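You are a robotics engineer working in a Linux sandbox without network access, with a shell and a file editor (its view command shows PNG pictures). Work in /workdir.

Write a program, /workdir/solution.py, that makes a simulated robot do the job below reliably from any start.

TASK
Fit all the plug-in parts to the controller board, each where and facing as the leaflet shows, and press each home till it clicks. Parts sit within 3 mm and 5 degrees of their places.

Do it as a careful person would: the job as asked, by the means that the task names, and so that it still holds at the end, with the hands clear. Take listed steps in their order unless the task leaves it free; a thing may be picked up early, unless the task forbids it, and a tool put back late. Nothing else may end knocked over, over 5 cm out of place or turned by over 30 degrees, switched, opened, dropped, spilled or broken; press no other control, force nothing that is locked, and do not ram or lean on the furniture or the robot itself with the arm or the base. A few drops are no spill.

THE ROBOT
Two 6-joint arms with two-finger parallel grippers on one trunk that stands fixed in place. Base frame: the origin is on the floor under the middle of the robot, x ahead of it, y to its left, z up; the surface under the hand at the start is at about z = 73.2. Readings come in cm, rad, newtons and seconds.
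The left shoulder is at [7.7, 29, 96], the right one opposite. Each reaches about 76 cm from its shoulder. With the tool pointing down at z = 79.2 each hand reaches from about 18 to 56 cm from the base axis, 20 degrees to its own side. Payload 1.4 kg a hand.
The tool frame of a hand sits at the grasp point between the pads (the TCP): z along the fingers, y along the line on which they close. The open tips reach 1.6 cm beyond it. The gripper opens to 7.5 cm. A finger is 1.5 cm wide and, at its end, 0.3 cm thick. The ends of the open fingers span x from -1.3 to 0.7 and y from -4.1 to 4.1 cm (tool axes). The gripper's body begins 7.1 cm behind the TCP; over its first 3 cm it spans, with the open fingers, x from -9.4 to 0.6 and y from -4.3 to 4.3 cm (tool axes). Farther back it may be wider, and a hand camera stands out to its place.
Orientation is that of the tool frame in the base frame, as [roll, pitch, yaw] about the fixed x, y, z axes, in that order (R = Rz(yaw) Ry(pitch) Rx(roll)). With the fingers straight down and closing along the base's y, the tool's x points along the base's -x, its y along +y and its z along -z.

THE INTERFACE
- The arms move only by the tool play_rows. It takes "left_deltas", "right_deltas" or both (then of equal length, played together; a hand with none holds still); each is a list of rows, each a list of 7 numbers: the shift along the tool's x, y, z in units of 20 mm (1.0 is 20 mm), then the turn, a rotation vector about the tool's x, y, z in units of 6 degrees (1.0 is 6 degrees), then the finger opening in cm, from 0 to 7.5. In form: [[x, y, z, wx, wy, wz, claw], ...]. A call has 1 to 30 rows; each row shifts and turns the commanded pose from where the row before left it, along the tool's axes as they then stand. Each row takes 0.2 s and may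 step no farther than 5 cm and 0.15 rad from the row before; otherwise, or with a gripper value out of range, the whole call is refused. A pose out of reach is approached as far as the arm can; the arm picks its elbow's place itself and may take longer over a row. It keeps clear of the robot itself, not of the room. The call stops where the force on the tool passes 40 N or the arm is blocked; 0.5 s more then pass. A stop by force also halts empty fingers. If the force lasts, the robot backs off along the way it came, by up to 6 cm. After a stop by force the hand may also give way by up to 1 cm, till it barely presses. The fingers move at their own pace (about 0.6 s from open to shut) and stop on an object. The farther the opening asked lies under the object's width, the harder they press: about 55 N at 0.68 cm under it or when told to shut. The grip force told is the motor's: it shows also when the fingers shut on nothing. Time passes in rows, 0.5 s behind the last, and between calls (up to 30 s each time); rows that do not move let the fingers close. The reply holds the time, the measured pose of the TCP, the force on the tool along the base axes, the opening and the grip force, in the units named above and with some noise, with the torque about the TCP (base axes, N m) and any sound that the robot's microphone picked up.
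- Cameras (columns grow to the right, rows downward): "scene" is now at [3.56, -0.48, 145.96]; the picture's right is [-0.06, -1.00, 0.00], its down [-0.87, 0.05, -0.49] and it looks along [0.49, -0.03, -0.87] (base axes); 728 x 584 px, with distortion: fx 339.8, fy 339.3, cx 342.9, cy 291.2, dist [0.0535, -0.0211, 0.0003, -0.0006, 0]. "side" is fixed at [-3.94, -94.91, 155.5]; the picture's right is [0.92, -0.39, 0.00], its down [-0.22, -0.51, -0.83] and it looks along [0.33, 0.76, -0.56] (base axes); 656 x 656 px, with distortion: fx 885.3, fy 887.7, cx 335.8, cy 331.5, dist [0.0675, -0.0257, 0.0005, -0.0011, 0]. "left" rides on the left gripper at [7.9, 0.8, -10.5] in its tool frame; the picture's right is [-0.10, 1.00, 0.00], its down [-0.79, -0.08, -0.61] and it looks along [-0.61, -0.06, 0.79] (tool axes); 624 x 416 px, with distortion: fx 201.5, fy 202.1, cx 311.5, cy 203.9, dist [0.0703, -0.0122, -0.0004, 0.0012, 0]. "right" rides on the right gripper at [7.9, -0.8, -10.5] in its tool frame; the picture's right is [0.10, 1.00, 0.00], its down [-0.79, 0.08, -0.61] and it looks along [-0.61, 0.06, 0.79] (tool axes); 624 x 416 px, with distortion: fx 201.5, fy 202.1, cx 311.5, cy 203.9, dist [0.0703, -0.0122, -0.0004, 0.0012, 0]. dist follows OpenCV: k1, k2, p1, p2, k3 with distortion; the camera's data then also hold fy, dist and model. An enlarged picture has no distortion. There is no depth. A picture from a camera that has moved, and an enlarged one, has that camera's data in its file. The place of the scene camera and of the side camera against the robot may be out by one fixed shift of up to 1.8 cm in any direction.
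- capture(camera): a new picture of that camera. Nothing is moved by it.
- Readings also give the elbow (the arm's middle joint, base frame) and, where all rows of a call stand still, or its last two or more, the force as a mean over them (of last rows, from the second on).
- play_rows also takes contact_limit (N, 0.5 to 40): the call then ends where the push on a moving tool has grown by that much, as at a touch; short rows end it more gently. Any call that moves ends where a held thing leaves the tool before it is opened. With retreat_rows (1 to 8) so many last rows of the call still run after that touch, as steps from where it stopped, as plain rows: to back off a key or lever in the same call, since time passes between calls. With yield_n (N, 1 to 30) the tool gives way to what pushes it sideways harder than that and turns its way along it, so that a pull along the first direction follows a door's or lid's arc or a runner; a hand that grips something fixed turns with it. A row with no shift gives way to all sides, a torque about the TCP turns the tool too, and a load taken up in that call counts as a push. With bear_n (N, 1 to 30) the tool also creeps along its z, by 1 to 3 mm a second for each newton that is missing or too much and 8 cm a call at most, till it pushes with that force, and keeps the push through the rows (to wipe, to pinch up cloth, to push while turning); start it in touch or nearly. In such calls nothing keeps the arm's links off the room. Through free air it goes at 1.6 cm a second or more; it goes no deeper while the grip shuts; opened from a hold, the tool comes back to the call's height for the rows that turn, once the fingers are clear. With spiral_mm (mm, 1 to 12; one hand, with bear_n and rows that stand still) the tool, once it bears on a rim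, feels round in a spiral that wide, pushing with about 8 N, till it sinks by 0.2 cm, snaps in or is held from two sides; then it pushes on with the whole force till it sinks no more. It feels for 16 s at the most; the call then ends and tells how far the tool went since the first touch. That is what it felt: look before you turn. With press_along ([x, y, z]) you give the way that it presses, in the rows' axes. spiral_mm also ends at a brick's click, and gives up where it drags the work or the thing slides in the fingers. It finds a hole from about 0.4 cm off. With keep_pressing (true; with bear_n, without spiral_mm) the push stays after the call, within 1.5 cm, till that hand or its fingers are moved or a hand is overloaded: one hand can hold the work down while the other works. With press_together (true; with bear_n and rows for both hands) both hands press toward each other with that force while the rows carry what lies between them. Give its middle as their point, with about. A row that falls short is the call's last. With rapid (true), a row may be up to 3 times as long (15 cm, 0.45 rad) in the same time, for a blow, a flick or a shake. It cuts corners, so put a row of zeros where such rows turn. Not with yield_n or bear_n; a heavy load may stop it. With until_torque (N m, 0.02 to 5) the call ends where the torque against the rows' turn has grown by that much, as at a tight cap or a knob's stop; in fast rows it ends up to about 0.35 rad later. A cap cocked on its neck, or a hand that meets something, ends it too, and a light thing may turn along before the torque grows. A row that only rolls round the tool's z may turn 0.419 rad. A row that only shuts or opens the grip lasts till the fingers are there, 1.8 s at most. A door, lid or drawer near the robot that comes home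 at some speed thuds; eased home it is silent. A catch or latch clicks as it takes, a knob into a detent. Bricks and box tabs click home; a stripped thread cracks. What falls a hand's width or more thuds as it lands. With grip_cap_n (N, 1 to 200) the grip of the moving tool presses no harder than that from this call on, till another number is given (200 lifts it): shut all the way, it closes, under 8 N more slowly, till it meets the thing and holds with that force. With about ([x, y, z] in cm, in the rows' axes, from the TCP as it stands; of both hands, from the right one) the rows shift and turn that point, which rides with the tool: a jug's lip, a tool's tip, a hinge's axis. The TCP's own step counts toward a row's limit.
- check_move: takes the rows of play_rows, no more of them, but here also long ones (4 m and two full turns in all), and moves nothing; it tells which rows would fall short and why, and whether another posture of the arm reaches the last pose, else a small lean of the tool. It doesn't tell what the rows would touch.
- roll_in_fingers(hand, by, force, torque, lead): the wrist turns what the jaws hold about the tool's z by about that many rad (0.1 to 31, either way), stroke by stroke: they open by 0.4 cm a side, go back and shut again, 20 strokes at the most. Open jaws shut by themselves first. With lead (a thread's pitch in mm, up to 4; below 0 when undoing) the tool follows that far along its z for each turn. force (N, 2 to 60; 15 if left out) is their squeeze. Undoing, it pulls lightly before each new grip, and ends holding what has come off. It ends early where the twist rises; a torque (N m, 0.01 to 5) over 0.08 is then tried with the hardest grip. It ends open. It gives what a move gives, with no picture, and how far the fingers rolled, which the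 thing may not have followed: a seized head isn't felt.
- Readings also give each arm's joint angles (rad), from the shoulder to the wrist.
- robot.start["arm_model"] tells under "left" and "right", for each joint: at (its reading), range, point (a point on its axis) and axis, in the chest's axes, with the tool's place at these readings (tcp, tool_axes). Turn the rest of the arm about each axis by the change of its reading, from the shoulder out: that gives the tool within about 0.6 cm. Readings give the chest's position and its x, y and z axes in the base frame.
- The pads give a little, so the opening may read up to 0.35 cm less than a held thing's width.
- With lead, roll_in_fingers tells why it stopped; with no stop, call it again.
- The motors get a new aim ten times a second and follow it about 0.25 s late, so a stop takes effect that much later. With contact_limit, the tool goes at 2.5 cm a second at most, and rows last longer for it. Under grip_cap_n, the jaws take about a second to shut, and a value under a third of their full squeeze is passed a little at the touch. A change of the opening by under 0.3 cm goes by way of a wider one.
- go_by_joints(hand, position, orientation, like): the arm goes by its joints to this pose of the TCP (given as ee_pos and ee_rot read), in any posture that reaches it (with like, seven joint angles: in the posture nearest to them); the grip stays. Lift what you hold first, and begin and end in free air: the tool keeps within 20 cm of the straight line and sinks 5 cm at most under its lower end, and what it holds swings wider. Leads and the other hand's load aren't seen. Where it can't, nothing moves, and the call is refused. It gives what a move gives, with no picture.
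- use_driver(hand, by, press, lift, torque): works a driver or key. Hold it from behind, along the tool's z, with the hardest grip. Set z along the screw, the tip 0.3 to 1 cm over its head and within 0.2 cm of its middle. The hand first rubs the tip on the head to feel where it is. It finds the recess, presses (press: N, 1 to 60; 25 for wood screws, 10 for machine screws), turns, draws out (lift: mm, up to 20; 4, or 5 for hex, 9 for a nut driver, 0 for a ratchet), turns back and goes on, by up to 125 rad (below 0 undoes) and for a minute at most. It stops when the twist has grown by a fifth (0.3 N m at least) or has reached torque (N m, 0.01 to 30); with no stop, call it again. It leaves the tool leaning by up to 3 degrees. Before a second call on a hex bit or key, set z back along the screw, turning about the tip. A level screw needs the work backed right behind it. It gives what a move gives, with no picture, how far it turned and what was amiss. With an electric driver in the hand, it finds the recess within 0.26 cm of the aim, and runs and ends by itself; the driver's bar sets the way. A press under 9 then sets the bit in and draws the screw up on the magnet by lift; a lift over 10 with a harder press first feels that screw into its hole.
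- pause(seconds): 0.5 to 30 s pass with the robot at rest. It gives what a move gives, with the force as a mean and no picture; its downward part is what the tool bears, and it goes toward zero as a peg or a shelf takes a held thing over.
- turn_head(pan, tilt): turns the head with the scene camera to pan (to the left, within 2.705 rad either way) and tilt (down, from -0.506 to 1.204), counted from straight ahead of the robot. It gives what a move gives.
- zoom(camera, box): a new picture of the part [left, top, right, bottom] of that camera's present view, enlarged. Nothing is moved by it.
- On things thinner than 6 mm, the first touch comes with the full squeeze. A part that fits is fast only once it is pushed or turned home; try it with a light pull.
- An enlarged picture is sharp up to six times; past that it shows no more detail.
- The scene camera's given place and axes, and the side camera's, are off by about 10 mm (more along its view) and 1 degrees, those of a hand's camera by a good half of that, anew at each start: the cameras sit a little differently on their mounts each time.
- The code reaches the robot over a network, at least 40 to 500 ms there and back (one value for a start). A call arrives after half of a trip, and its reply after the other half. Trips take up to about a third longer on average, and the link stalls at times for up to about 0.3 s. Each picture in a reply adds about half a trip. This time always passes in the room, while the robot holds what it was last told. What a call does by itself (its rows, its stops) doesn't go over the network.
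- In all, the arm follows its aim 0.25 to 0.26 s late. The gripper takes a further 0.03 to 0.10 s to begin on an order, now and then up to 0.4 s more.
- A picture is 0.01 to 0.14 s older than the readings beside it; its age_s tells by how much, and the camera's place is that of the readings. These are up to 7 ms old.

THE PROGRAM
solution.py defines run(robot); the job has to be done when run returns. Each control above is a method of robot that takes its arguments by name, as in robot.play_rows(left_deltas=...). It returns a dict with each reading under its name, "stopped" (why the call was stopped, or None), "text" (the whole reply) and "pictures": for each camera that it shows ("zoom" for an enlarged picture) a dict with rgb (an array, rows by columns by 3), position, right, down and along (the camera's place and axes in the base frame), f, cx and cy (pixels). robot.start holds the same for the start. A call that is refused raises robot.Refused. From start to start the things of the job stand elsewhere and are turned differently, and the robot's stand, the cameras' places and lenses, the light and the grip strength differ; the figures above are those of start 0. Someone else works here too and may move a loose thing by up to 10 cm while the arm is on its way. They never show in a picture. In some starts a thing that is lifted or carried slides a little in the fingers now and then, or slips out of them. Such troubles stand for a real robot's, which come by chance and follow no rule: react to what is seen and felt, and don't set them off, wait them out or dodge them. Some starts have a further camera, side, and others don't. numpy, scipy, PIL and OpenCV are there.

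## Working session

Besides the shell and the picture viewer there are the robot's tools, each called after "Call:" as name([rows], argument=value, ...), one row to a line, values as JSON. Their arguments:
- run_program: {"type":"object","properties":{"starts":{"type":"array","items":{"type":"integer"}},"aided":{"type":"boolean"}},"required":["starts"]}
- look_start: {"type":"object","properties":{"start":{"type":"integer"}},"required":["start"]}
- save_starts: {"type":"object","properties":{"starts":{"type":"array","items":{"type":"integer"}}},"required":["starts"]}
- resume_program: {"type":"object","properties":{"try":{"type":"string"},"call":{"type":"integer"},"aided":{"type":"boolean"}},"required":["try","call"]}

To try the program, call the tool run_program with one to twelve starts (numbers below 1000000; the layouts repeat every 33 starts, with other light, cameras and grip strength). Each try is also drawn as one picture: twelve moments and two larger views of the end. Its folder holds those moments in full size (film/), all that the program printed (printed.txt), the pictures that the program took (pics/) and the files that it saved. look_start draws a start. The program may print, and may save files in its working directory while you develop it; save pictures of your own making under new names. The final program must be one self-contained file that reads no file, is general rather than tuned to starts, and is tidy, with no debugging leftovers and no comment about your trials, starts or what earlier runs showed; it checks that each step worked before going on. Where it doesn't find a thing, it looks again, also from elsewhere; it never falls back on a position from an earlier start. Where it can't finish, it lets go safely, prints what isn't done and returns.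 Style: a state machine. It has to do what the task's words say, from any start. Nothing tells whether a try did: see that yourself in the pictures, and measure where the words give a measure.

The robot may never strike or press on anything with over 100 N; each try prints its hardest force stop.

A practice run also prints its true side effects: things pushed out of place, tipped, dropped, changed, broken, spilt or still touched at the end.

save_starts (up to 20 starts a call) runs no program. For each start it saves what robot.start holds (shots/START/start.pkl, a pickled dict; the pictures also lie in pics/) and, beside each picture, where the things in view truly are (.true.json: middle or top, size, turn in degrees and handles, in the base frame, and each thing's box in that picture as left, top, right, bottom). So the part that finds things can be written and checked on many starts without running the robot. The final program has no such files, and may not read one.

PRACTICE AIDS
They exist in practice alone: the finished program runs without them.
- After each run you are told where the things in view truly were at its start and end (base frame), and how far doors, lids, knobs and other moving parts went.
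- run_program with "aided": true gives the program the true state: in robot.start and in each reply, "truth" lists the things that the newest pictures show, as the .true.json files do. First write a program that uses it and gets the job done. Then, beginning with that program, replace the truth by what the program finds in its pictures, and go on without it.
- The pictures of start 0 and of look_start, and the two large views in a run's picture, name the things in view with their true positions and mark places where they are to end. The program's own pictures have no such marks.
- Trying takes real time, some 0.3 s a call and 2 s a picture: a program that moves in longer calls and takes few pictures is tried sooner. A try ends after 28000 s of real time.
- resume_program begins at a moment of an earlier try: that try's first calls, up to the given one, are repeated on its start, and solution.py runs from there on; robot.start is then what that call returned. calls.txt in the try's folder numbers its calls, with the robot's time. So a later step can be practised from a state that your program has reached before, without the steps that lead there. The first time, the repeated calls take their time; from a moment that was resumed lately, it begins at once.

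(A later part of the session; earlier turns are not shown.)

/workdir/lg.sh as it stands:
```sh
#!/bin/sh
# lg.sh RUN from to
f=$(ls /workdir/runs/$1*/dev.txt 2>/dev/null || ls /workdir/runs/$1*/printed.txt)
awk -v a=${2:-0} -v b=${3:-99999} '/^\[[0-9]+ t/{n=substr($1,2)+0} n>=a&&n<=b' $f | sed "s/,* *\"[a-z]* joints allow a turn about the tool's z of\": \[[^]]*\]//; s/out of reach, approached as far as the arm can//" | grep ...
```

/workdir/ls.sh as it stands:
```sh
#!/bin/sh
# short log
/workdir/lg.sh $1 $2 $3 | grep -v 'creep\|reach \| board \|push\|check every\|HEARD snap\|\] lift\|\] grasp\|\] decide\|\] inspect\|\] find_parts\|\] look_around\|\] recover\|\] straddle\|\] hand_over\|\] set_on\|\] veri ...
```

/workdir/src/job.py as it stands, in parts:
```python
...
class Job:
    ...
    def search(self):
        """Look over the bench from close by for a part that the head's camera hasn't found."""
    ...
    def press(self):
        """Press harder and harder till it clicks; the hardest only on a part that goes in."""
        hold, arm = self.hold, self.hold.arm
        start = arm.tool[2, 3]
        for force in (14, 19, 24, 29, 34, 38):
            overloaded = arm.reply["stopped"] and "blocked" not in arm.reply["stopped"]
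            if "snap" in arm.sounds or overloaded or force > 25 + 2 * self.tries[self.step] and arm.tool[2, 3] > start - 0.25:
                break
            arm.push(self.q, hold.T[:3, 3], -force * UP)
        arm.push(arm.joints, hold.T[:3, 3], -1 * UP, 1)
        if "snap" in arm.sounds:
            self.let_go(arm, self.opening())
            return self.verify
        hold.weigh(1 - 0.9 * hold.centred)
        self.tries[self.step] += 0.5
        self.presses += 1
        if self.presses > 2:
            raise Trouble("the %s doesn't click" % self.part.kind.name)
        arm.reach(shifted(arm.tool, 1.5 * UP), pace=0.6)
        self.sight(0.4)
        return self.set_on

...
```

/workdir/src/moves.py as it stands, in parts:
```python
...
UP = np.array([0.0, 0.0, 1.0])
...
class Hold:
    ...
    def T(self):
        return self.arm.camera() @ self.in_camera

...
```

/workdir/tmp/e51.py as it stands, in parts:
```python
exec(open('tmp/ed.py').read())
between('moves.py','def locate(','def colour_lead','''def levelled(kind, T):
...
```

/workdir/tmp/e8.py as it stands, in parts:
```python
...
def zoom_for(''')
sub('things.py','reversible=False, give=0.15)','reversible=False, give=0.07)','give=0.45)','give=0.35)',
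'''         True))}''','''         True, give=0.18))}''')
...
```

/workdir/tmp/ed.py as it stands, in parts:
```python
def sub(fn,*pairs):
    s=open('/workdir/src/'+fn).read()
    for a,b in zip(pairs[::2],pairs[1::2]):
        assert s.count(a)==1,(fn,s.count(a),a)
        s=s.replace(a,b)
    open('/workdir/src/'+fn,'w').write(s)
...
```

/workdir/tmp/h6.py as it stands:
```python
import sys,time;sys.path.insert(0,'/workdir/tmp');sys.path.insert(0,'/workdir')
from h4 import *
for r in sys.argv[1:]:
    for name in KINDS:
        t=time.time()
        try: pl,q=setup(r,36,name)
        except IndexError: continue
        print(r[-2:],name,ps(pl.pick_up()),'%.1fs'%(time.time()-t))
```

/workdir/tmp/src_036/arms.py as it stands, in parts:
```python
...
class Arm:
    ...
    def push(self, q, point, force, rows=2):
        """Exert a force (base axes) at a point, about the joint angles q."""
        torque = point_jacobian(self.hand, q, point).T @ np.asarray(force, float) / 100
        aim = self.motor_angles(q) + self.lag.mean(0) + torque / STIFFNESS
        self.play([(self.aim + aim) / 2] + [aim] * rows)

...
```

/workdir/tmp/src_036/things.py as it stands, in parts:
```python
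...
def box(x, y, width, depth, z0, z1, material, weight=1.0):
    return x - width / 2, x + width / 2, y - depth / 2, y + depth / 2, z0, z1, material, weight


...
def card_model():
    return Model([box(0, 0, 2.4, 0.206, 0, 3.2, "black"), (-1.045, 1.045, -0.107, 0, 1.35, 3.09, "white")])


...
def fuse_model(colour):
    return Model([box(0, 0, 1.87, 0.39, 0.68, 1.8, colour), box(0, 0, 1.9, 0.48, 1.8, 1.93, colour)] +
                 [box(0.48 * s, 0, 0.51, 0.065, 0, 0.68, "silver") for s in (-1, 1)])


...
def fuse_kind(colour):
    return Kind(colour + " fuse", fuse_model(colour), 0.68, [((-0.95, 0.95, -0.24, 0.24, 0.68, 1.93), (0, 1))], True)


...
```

View /workdir/tmp/m.jpg

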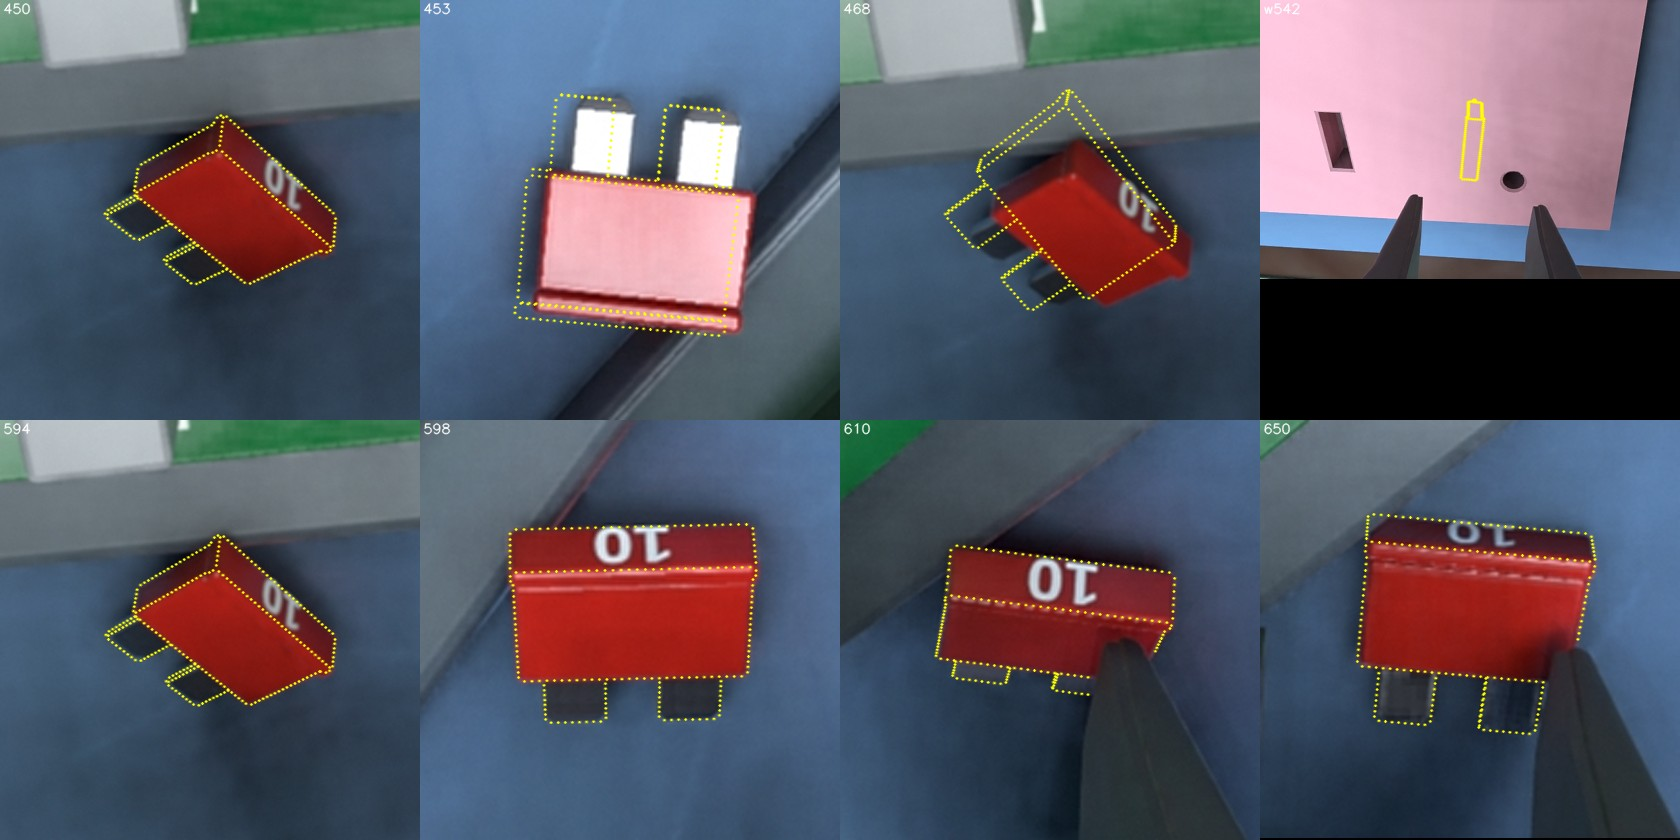

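```bash
cd /workdir; python view.py 036_start67 m1.jpg 420 2 109 w109;python view.py 036_start74 m2.jpg 420 2 670 w670; python -c "
import cv2,numpy as np
a,b=[cv2.imread('tmp/m%d.jpg'%k) for k in (1,2)];h=min(len(a),len(b));cv2.imwrite('tmp/m.jpg',np.hstack([a[:h],b[:h]]))"; ./ls.sh 036_start74 660 700 | grep -v extra | cut -c1-140 | head -12; ./ls.sh 036_start67 100 130 | grep -v extra | cut -c1-140 | head -12; ./ls.sh 036_start71 770 860 | grep -v extra | cut -c1-140 | head -22; python loc.py 036_start67 109 | head -8
```

```text
[661 t1017] press red fuse
 #668 home 0.73 [ 0.6 -0.1 -0.5] [ 0.01 -0.05 0. ]
Fitted the red fuse (10 A).
[668 t1025] approach green fuse
 plan 7.1 r x+90+ tip[0.0, 0.16, 0.72] pass > y+15- tip[0.03, 0.0, 1.57] gap 0.36 3.8 [38. -0. 86.]
 #670 locate 0.32 None
TROUBLE the green fuse isn't where it was
[682 t1041] approach green fuse
 plan 9.6 r x+105+ tip[0.0, 0.02, 0.8] pass > y-15+ tip[-0.03, 0.0, 1.57] gap 0.36 3.4 [31. -1. 85.]
 #684 locate 1.91 [0.9 1.6 0.8] [-0.18 0.2 -0.35]
 plan 9.3 r x+105+ tip[0.0, 0.02, 0.8] pass > y-15+ tip[-0.03, 0.0, 1.57] gap 0.36 3.4 [31. -1. 85.]
[686 t1057] nestle green fuse
[100 t184] press blue driver
 #107 home 0.79 [ 0.1 0.4 -0.1] [0.02 0. 0.02]
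Fitted the blue driver (X).
[107 t192] approach blue driver
 plan 3.5 r y+15+ tip[0.18, 0.0, 1.46] fit
 #109 locate 0.17 None
TROUBLE the blue driver isn't where it was
[121 t210] approach blue driver
 plan 4.3 l x+30- tip[0.15, 0.3, 1.87] fit
 #123 locate 1.15 [-1. 1.3 -0.5] [-0.03 -0.26 -0.12]
 plan 4.3 l x+30- tip[0.15, 0.3, 1.87] fit
 #129 hold 0.87 w0.96 [ 0.8 0.7 -0.7] [-0.11 0.02 0.08]
 #772 home 0.69 [ 0.3 -0.1 0.1] [ 0.01 -0.05 0.01]
Fitted the red fuse (10 A).
[772 t1049] approach green fuse
 plan 9.6 l ?+15+ tip[0.09, 0.1, 0.99] drop [24. 16. 73.]
 #774 locate 1.06 [-1.2 3.2 0.6] [-0.15 0.05 -0.21]
 plan 9.7 l ?+15+ tip[0.09, 0.07, 1.0] drop [24. 16. 73.]
[778 t1064] nestle green fuse
 #787 near 0.80 dz 0.43
 tip [ 0.36 -0.01 1.06] slid [-0.07 -0.04 0.57]
 #789 shut 1.79 12.7
[790 t1080] put_down green fuse
[795 t1092] approach green fuse
 plan 8.7 l x-105- tip[0.0, -0.02, 0.8] pass > y-15+ tip[-0.03, 0.0, 1.57] gap 0.36 3.4 [37. 0. 86.]
 #797 locate 1.77 [ 138.2 -109.2 -17.2] [ 0.27 -0.16 -0.54]
 plan 7.8 l x+105+ tip[0.0, 0.02, 0.8] pass > y+15- tip[0.03, 0.0, 1.57] gap 0.36 3.4 [37. 1. 86.]
[802 t1105] nestle green fuse
 #811 near 0.79 dz 0.11
 tip [ 0.02 -0.05 0.32] slid [-0.02 0.1 0.45]
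 #824 near 0.77 dz 0.09
 tip [-0.01 -0.01 0.5 ] slid [-0.02 0.05 0.22]
 #835 near 0.71 dz 0.09
 tip [ 0.05 -0.02 0.6 ] slid [-0.01 0.04 0.15]
   a 0.03 e 0.63 s 0.66 [ 1.  3. -1.] [-0.41  0.13  0.08]
   a -0.12 e 0.44 s 0.31 [ -1.  -1. 180.] [-0.44  0.13  0.14]
   a 0.03 e 0.62 s 0.64 [ 1.  2. -0.] [-0.41  0.12  0.06]
   a -0.07 e 0.46 s 0.39 [-176.   37.   14.] [-0.46  0.14 -0.22]
   a -0.10 e 0.21 s 0.11 [91. 70. 72.] [-0.88  0.49 -0.21]
   a -0.18 e 0.18 s 0.00 [-71. 104. -58.] [-1.1   0.24 -0.24]
   a -0.14 e 0.25 s 0.12 [  3.  -6. -89.] [-0.54  0.11 -0.05]
   a 0.03 e 0.58 s 0.61 [ 1.  4. -0.] [-0.43  0.13  0.07]
```

View /workdir/tmp/m.jpg

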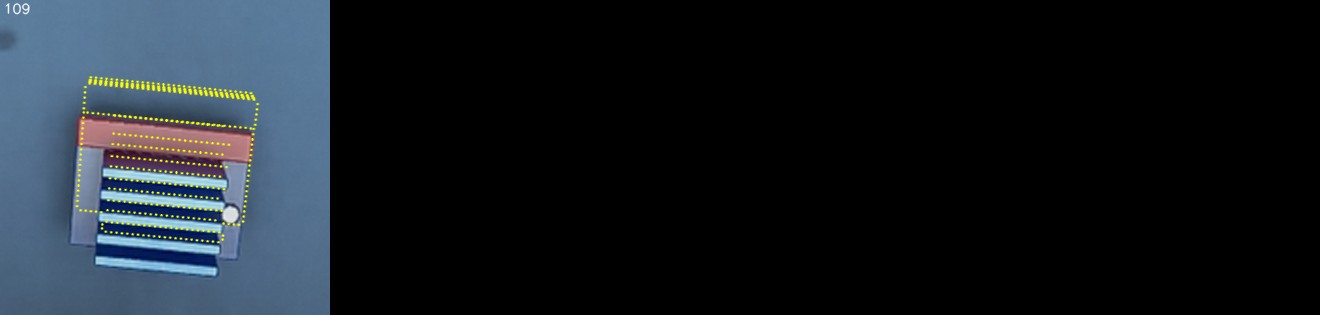

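```bash
cd /workdir; cat > tmp/st4.py <<'E'
import sys,glob,re,collections,numpy as np
D=collections.defaultdict(list);Z=collections.defaultdict(list)
for r in sys.argv[1:]:
  for f in sorted(glob.glob('/workdir/runs/%s*/dev.txt'%r)):
    kind=None;t=[]
    for l in open(f):
        m=re.match(r'\[\d+ t\d+ r\d+\] (\w+) (.*)',l)
        if m:
            st=m[1]
            if m[2].strip(): kind=m[2].split()[-1]
            if st=='align': t=[]
        if 'TOUCH' in l: t.append(float(l.split(' e ')[1].split()[0]))
        if l.startswith('Fitted'): D[kind].append((len(t),t[-1]))
        m=re.search(r'locate ([\d.]+) \[(.*?)\] \[(.*?)\]',l)
        if m and float(m[1])>1: Z[kind].append(float(m[3].split()[2]))
for k,v in D.items():
    v=np.array(v);print(k,len(v),'touches',np.bincount(v[:,0].astype(int))[1:],'e %.2f +- %.2f'%(v[:,1].mean(),v[:,1].std()),'locate dz %.2f +- %.2f'%(np.median(Z[k]),np.std(Z[k])))
E
python tmp/st4.py 036; grep -h "shut" runs/036*/dev.txt | awk '{print $3}' | sort | uniq -c | tr '\n' ' '; grep -h -A1 "inspect.*fuse" runs/036*/dev.txt | grep hold | awk '{print $4}' | sort | uniq -c | tr '\n' ' '
```

```text
driver 31 touches [18  8  3  1  0  0  1] e -0.11 +- 0.10 locate dz -0.10 +- 0.19
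processor 8 touches [6 1 0 1] e -0.09 +- 0.05 locate dz -0.23 +- 0.32
relay 8 touches [1 6 1] e 0.05 +- 0.13 locate dz 0.02 +- 0.10
card 8 touches [4 4] e -0.18 +- 0.06 locate dz -0.48 +- 0.24
plug 24 touches [15  4  4  0  1] e -0.06 +- 0.10 locate dz -0.04 +- 0.18
fuse 15 touches [7 4 1 1 0 1 0 0 0 0 0 1] e -0.16 +- 0.16 locate dz -0.28 +- 0.17
bridge 8 touches [6 2] e -0.01 +- 0.04 locate dz 0.08 +- 0.15
      2 0.00       2 0.01       1 0.02       2 1.75       6 1.76       5 1.77       1 1.78       3 1.79       1 1.81       1 1.83       1 1.86       1 2.12       1 2.30       2 2.33       5 2.34       1 2.35       1 2.41       1 2.54       1 w0.34       2 w0.37       2 w0.38       2 w0.39       4 w0.40       3 w0.41       3 w0.42       3 w1.75       6 w1.76       5 w1.77       1 w1.78       1 w1.79       1 w1.81       1 w1.83 
```

```bash
cd /workdir; cat > tmp/e52.py <<'E'
exec(open('tmp/ed.py').read())
sub('things.py','box(0, 0, 2.4, 0.206, 0, 3.2, "black"), (-1.045, 1.045, -0.107, 0, 1.35, 3.09, "white")','box(0, 0, 2.37, 0.204, 0, 3.16, "black"), (-1.03, 1.03, -0.106, 0, 1.33, 3.05, "white")',
'box(0, 0, 1.87, 0.39, 0.68, 1.8, colour), box(0, 0, 1.9, 0.48, 1.8, 1.93, colour)','box(0, 0, 1.84, 0.385, 0.67, 1.775, colour), box(0, 0, 1.87, 0.475, 1.775, 1.9, colour)',
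'box(0.48 * s, 0, 0.51, 0.065, 0, 0.68, "silver")','box(0.473 * s, 0, 0.5, 0.065, 0, 0.67, "silver")',
'((-0.95, 0.95, -0.24, 0.24, 0.68, 1.93), (0, 1))','((-0.935, 0.935, -0.24, 0.24, 0.67, 1.9), (0, 1))')
sub('job.py','''        arm.push(arm.joints, hold.T[:3, 3], -1 * UP, 1)
        if "snap" in arm.sounds:
''','''        if "snap" in arm.sounds and not arm.reply["stopped"]:
            arm.push(self.q, hold.T[:3, 3], -19 * UP)
        arm.push(arm.joints, hold.T[:3, 3], -1 * UP, 1)
        if "snap" in arm.sounds:
''')
E
python tmp/e52.py; sed -n 140,172p src/things.py; cd tmp; python h6.py 036_start80 2>&1 | tail -12; cd ..; ./mkdev.sh "limit=2400"; rm -rf tmp/src_036; cp -r src tmp/src_037; (while sleep 120; do free -m | sed -n 2p; done > tmp/mem.txt 2>&1 &)
```

```text
BOARD = board_model()
STANDOFFS = np.array([(8.5 * s, 5.65 * t) for s in (-1, 1) for t in (-1, 1)])
KINDS = {kind.name: kind for kind in (
    driver_kind("blue"), driver_kind("purple"),
    Kind("processor", processor_model(), 0.62,
         [((-2.01, 0.78, -0.83, 0.83, 1.03, 1.79), (1,)), ((-2.0, 2.0, -1.055, 1.055, 0.55, 1.03), (1,)),
          ((-2.55, 2.55, -1.055, 1.055, 0.85, 1.05), (0,))]),
    Kind("relay", relay_model(), 0.92, [((-0.765, 0.765, -1.125, 1.125, 0.92, 3.4), (0, 1))]),
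    Kind("card", card_model(), 1.15, [((-1.2, 1.2, -0.107, 0.107, 0.0, 3.2), (0, 1))], give=0.35),
    plug_kind(4, "green"), plug_kind(3, "orange"), plug_kind(2, "grey"), fuse_kind("red"), fuse_kind("green"),
    Kind("bridge", bridge_model(), 0.92,
         [((-5.2, 5.2, -2.175, 2.175, 2.77, 3.12), (1,))] +
         [((x - 1.965, x + 1.965, -1.965, 1.965, low, 4.08), axes) for x in (-2.61, 2.61) for low, axes in ((3.12, (0, 1)), (2.77, (2,)))],
         True, give=0.18))}

# The leaflet's steps in their order: the place's name, the part, and where its origin ends on the board.
STEPS = (
    ("X", "blue driver", (-4.5, 3.62, 0.175)), ("Y", "blue driver", (-1.5, 3.62, 0.175)),
    ("Z", "blue driver", (1.5, 3.62, 0.175)), ("E", "purple driver", (4.5, 3.62, 0.175)),
    ("CPU", "processor", (-5.0, -0.374, 0.17)), ("HEAT", "relay", (0.8, -0.32, 0.14)),
    ("CARD", "card", (5.805, -0.366, 0.19)), ("POWER", "green plug", (-6.6, -4.716, 0.26)),
    ("BED", "orange plug", (-3.41, -4.716, 0.26)), ("FAN", "grey plug", (-0.505, -4.716, 0.26)),
    ("10 A", "red fuse", (3.0, -4.566, 0.18)), ("30 A", "green fuse", (6.407, -4.566, 0.18)),
    ("posts", "bridge", (0.0, 3.62, 0.24)))


def board_with(steps):
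    """The board's model with the parts of these steps in their places, less their pins."""
    boxes = list(BOARD.boxes)
    for _, name, place in steps:
        boxes += [(*(np.array(b[:6]) + np.repeat(place, 2)), *b[6:]) for b in KINDS[name].model.boxes if b[5] > KINDS[name].depth]
    return Model(boxes)
80 blue driver 1.1 l x+15- tip[0.1, -0.0, 1.7] c0.34 fit 0.9s
80 purple driver 1.7 l x+0- tip[0.1, 0.4, 1.6] c0.41 fit 0.8s
80 processor 6.0 r y+150+ tip[1.1, 0.0, 0.7] c1.30 pass > y+0+ tip[-0.3, 0.0, 1.1] c0.58 gap 0.76 3.1 [37. -1.] z0.2 5.1s
80 relay 5.6 l y-90- tip[0.6, 0.0, 1.1] c0.24 pass > x+0- tip[0.0, -0.1, 2.7] c0.24 gap 0.92 4.7 [38.  1.] z0.8 2.5s
80 card 3.0 l x+0- tip[0.0, -0.0, 1.8] c0.83 fit 0.3s
80 green plug 1.6 r x-15- tip[0.0, -0.4, 1.2] c0.20 fit 0.5s
80 orange plug 5.9 r x+105- tip[0.0, 0.1, 0.5] c0.87 pass > x-15- tip[0.0, 0.1, 1.7] c0.57 gap 0.54 4.4 [37. -1.] z0.5 2.8s
80 grey plug 3.1 r y-15- tip[0.4, 0.0, 1.5] c0.36 fit 0.4s
80 red fuse 10.1 r x+75+ tip[0.0, 0.0, 0.9] c1.06 pass > y+15- tip[0.0, 0.0, 1.5] c0.57 gap 0.24 3.0 [32. -0.] z0.8 2.4s
80 green fuse 10.4 r x-75- tip[0.0, -0.0, 0.6] c1.40 pass > y+15- tip[0.0, 0.0, 1.3] c0.34 gap 0.24 3.0 [38. -0.] z0.8 1.4s
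80 bridge 2.6 r y+0- tip[-1.4, 0.0, 3.6] c0.39 fit 1.6s
```

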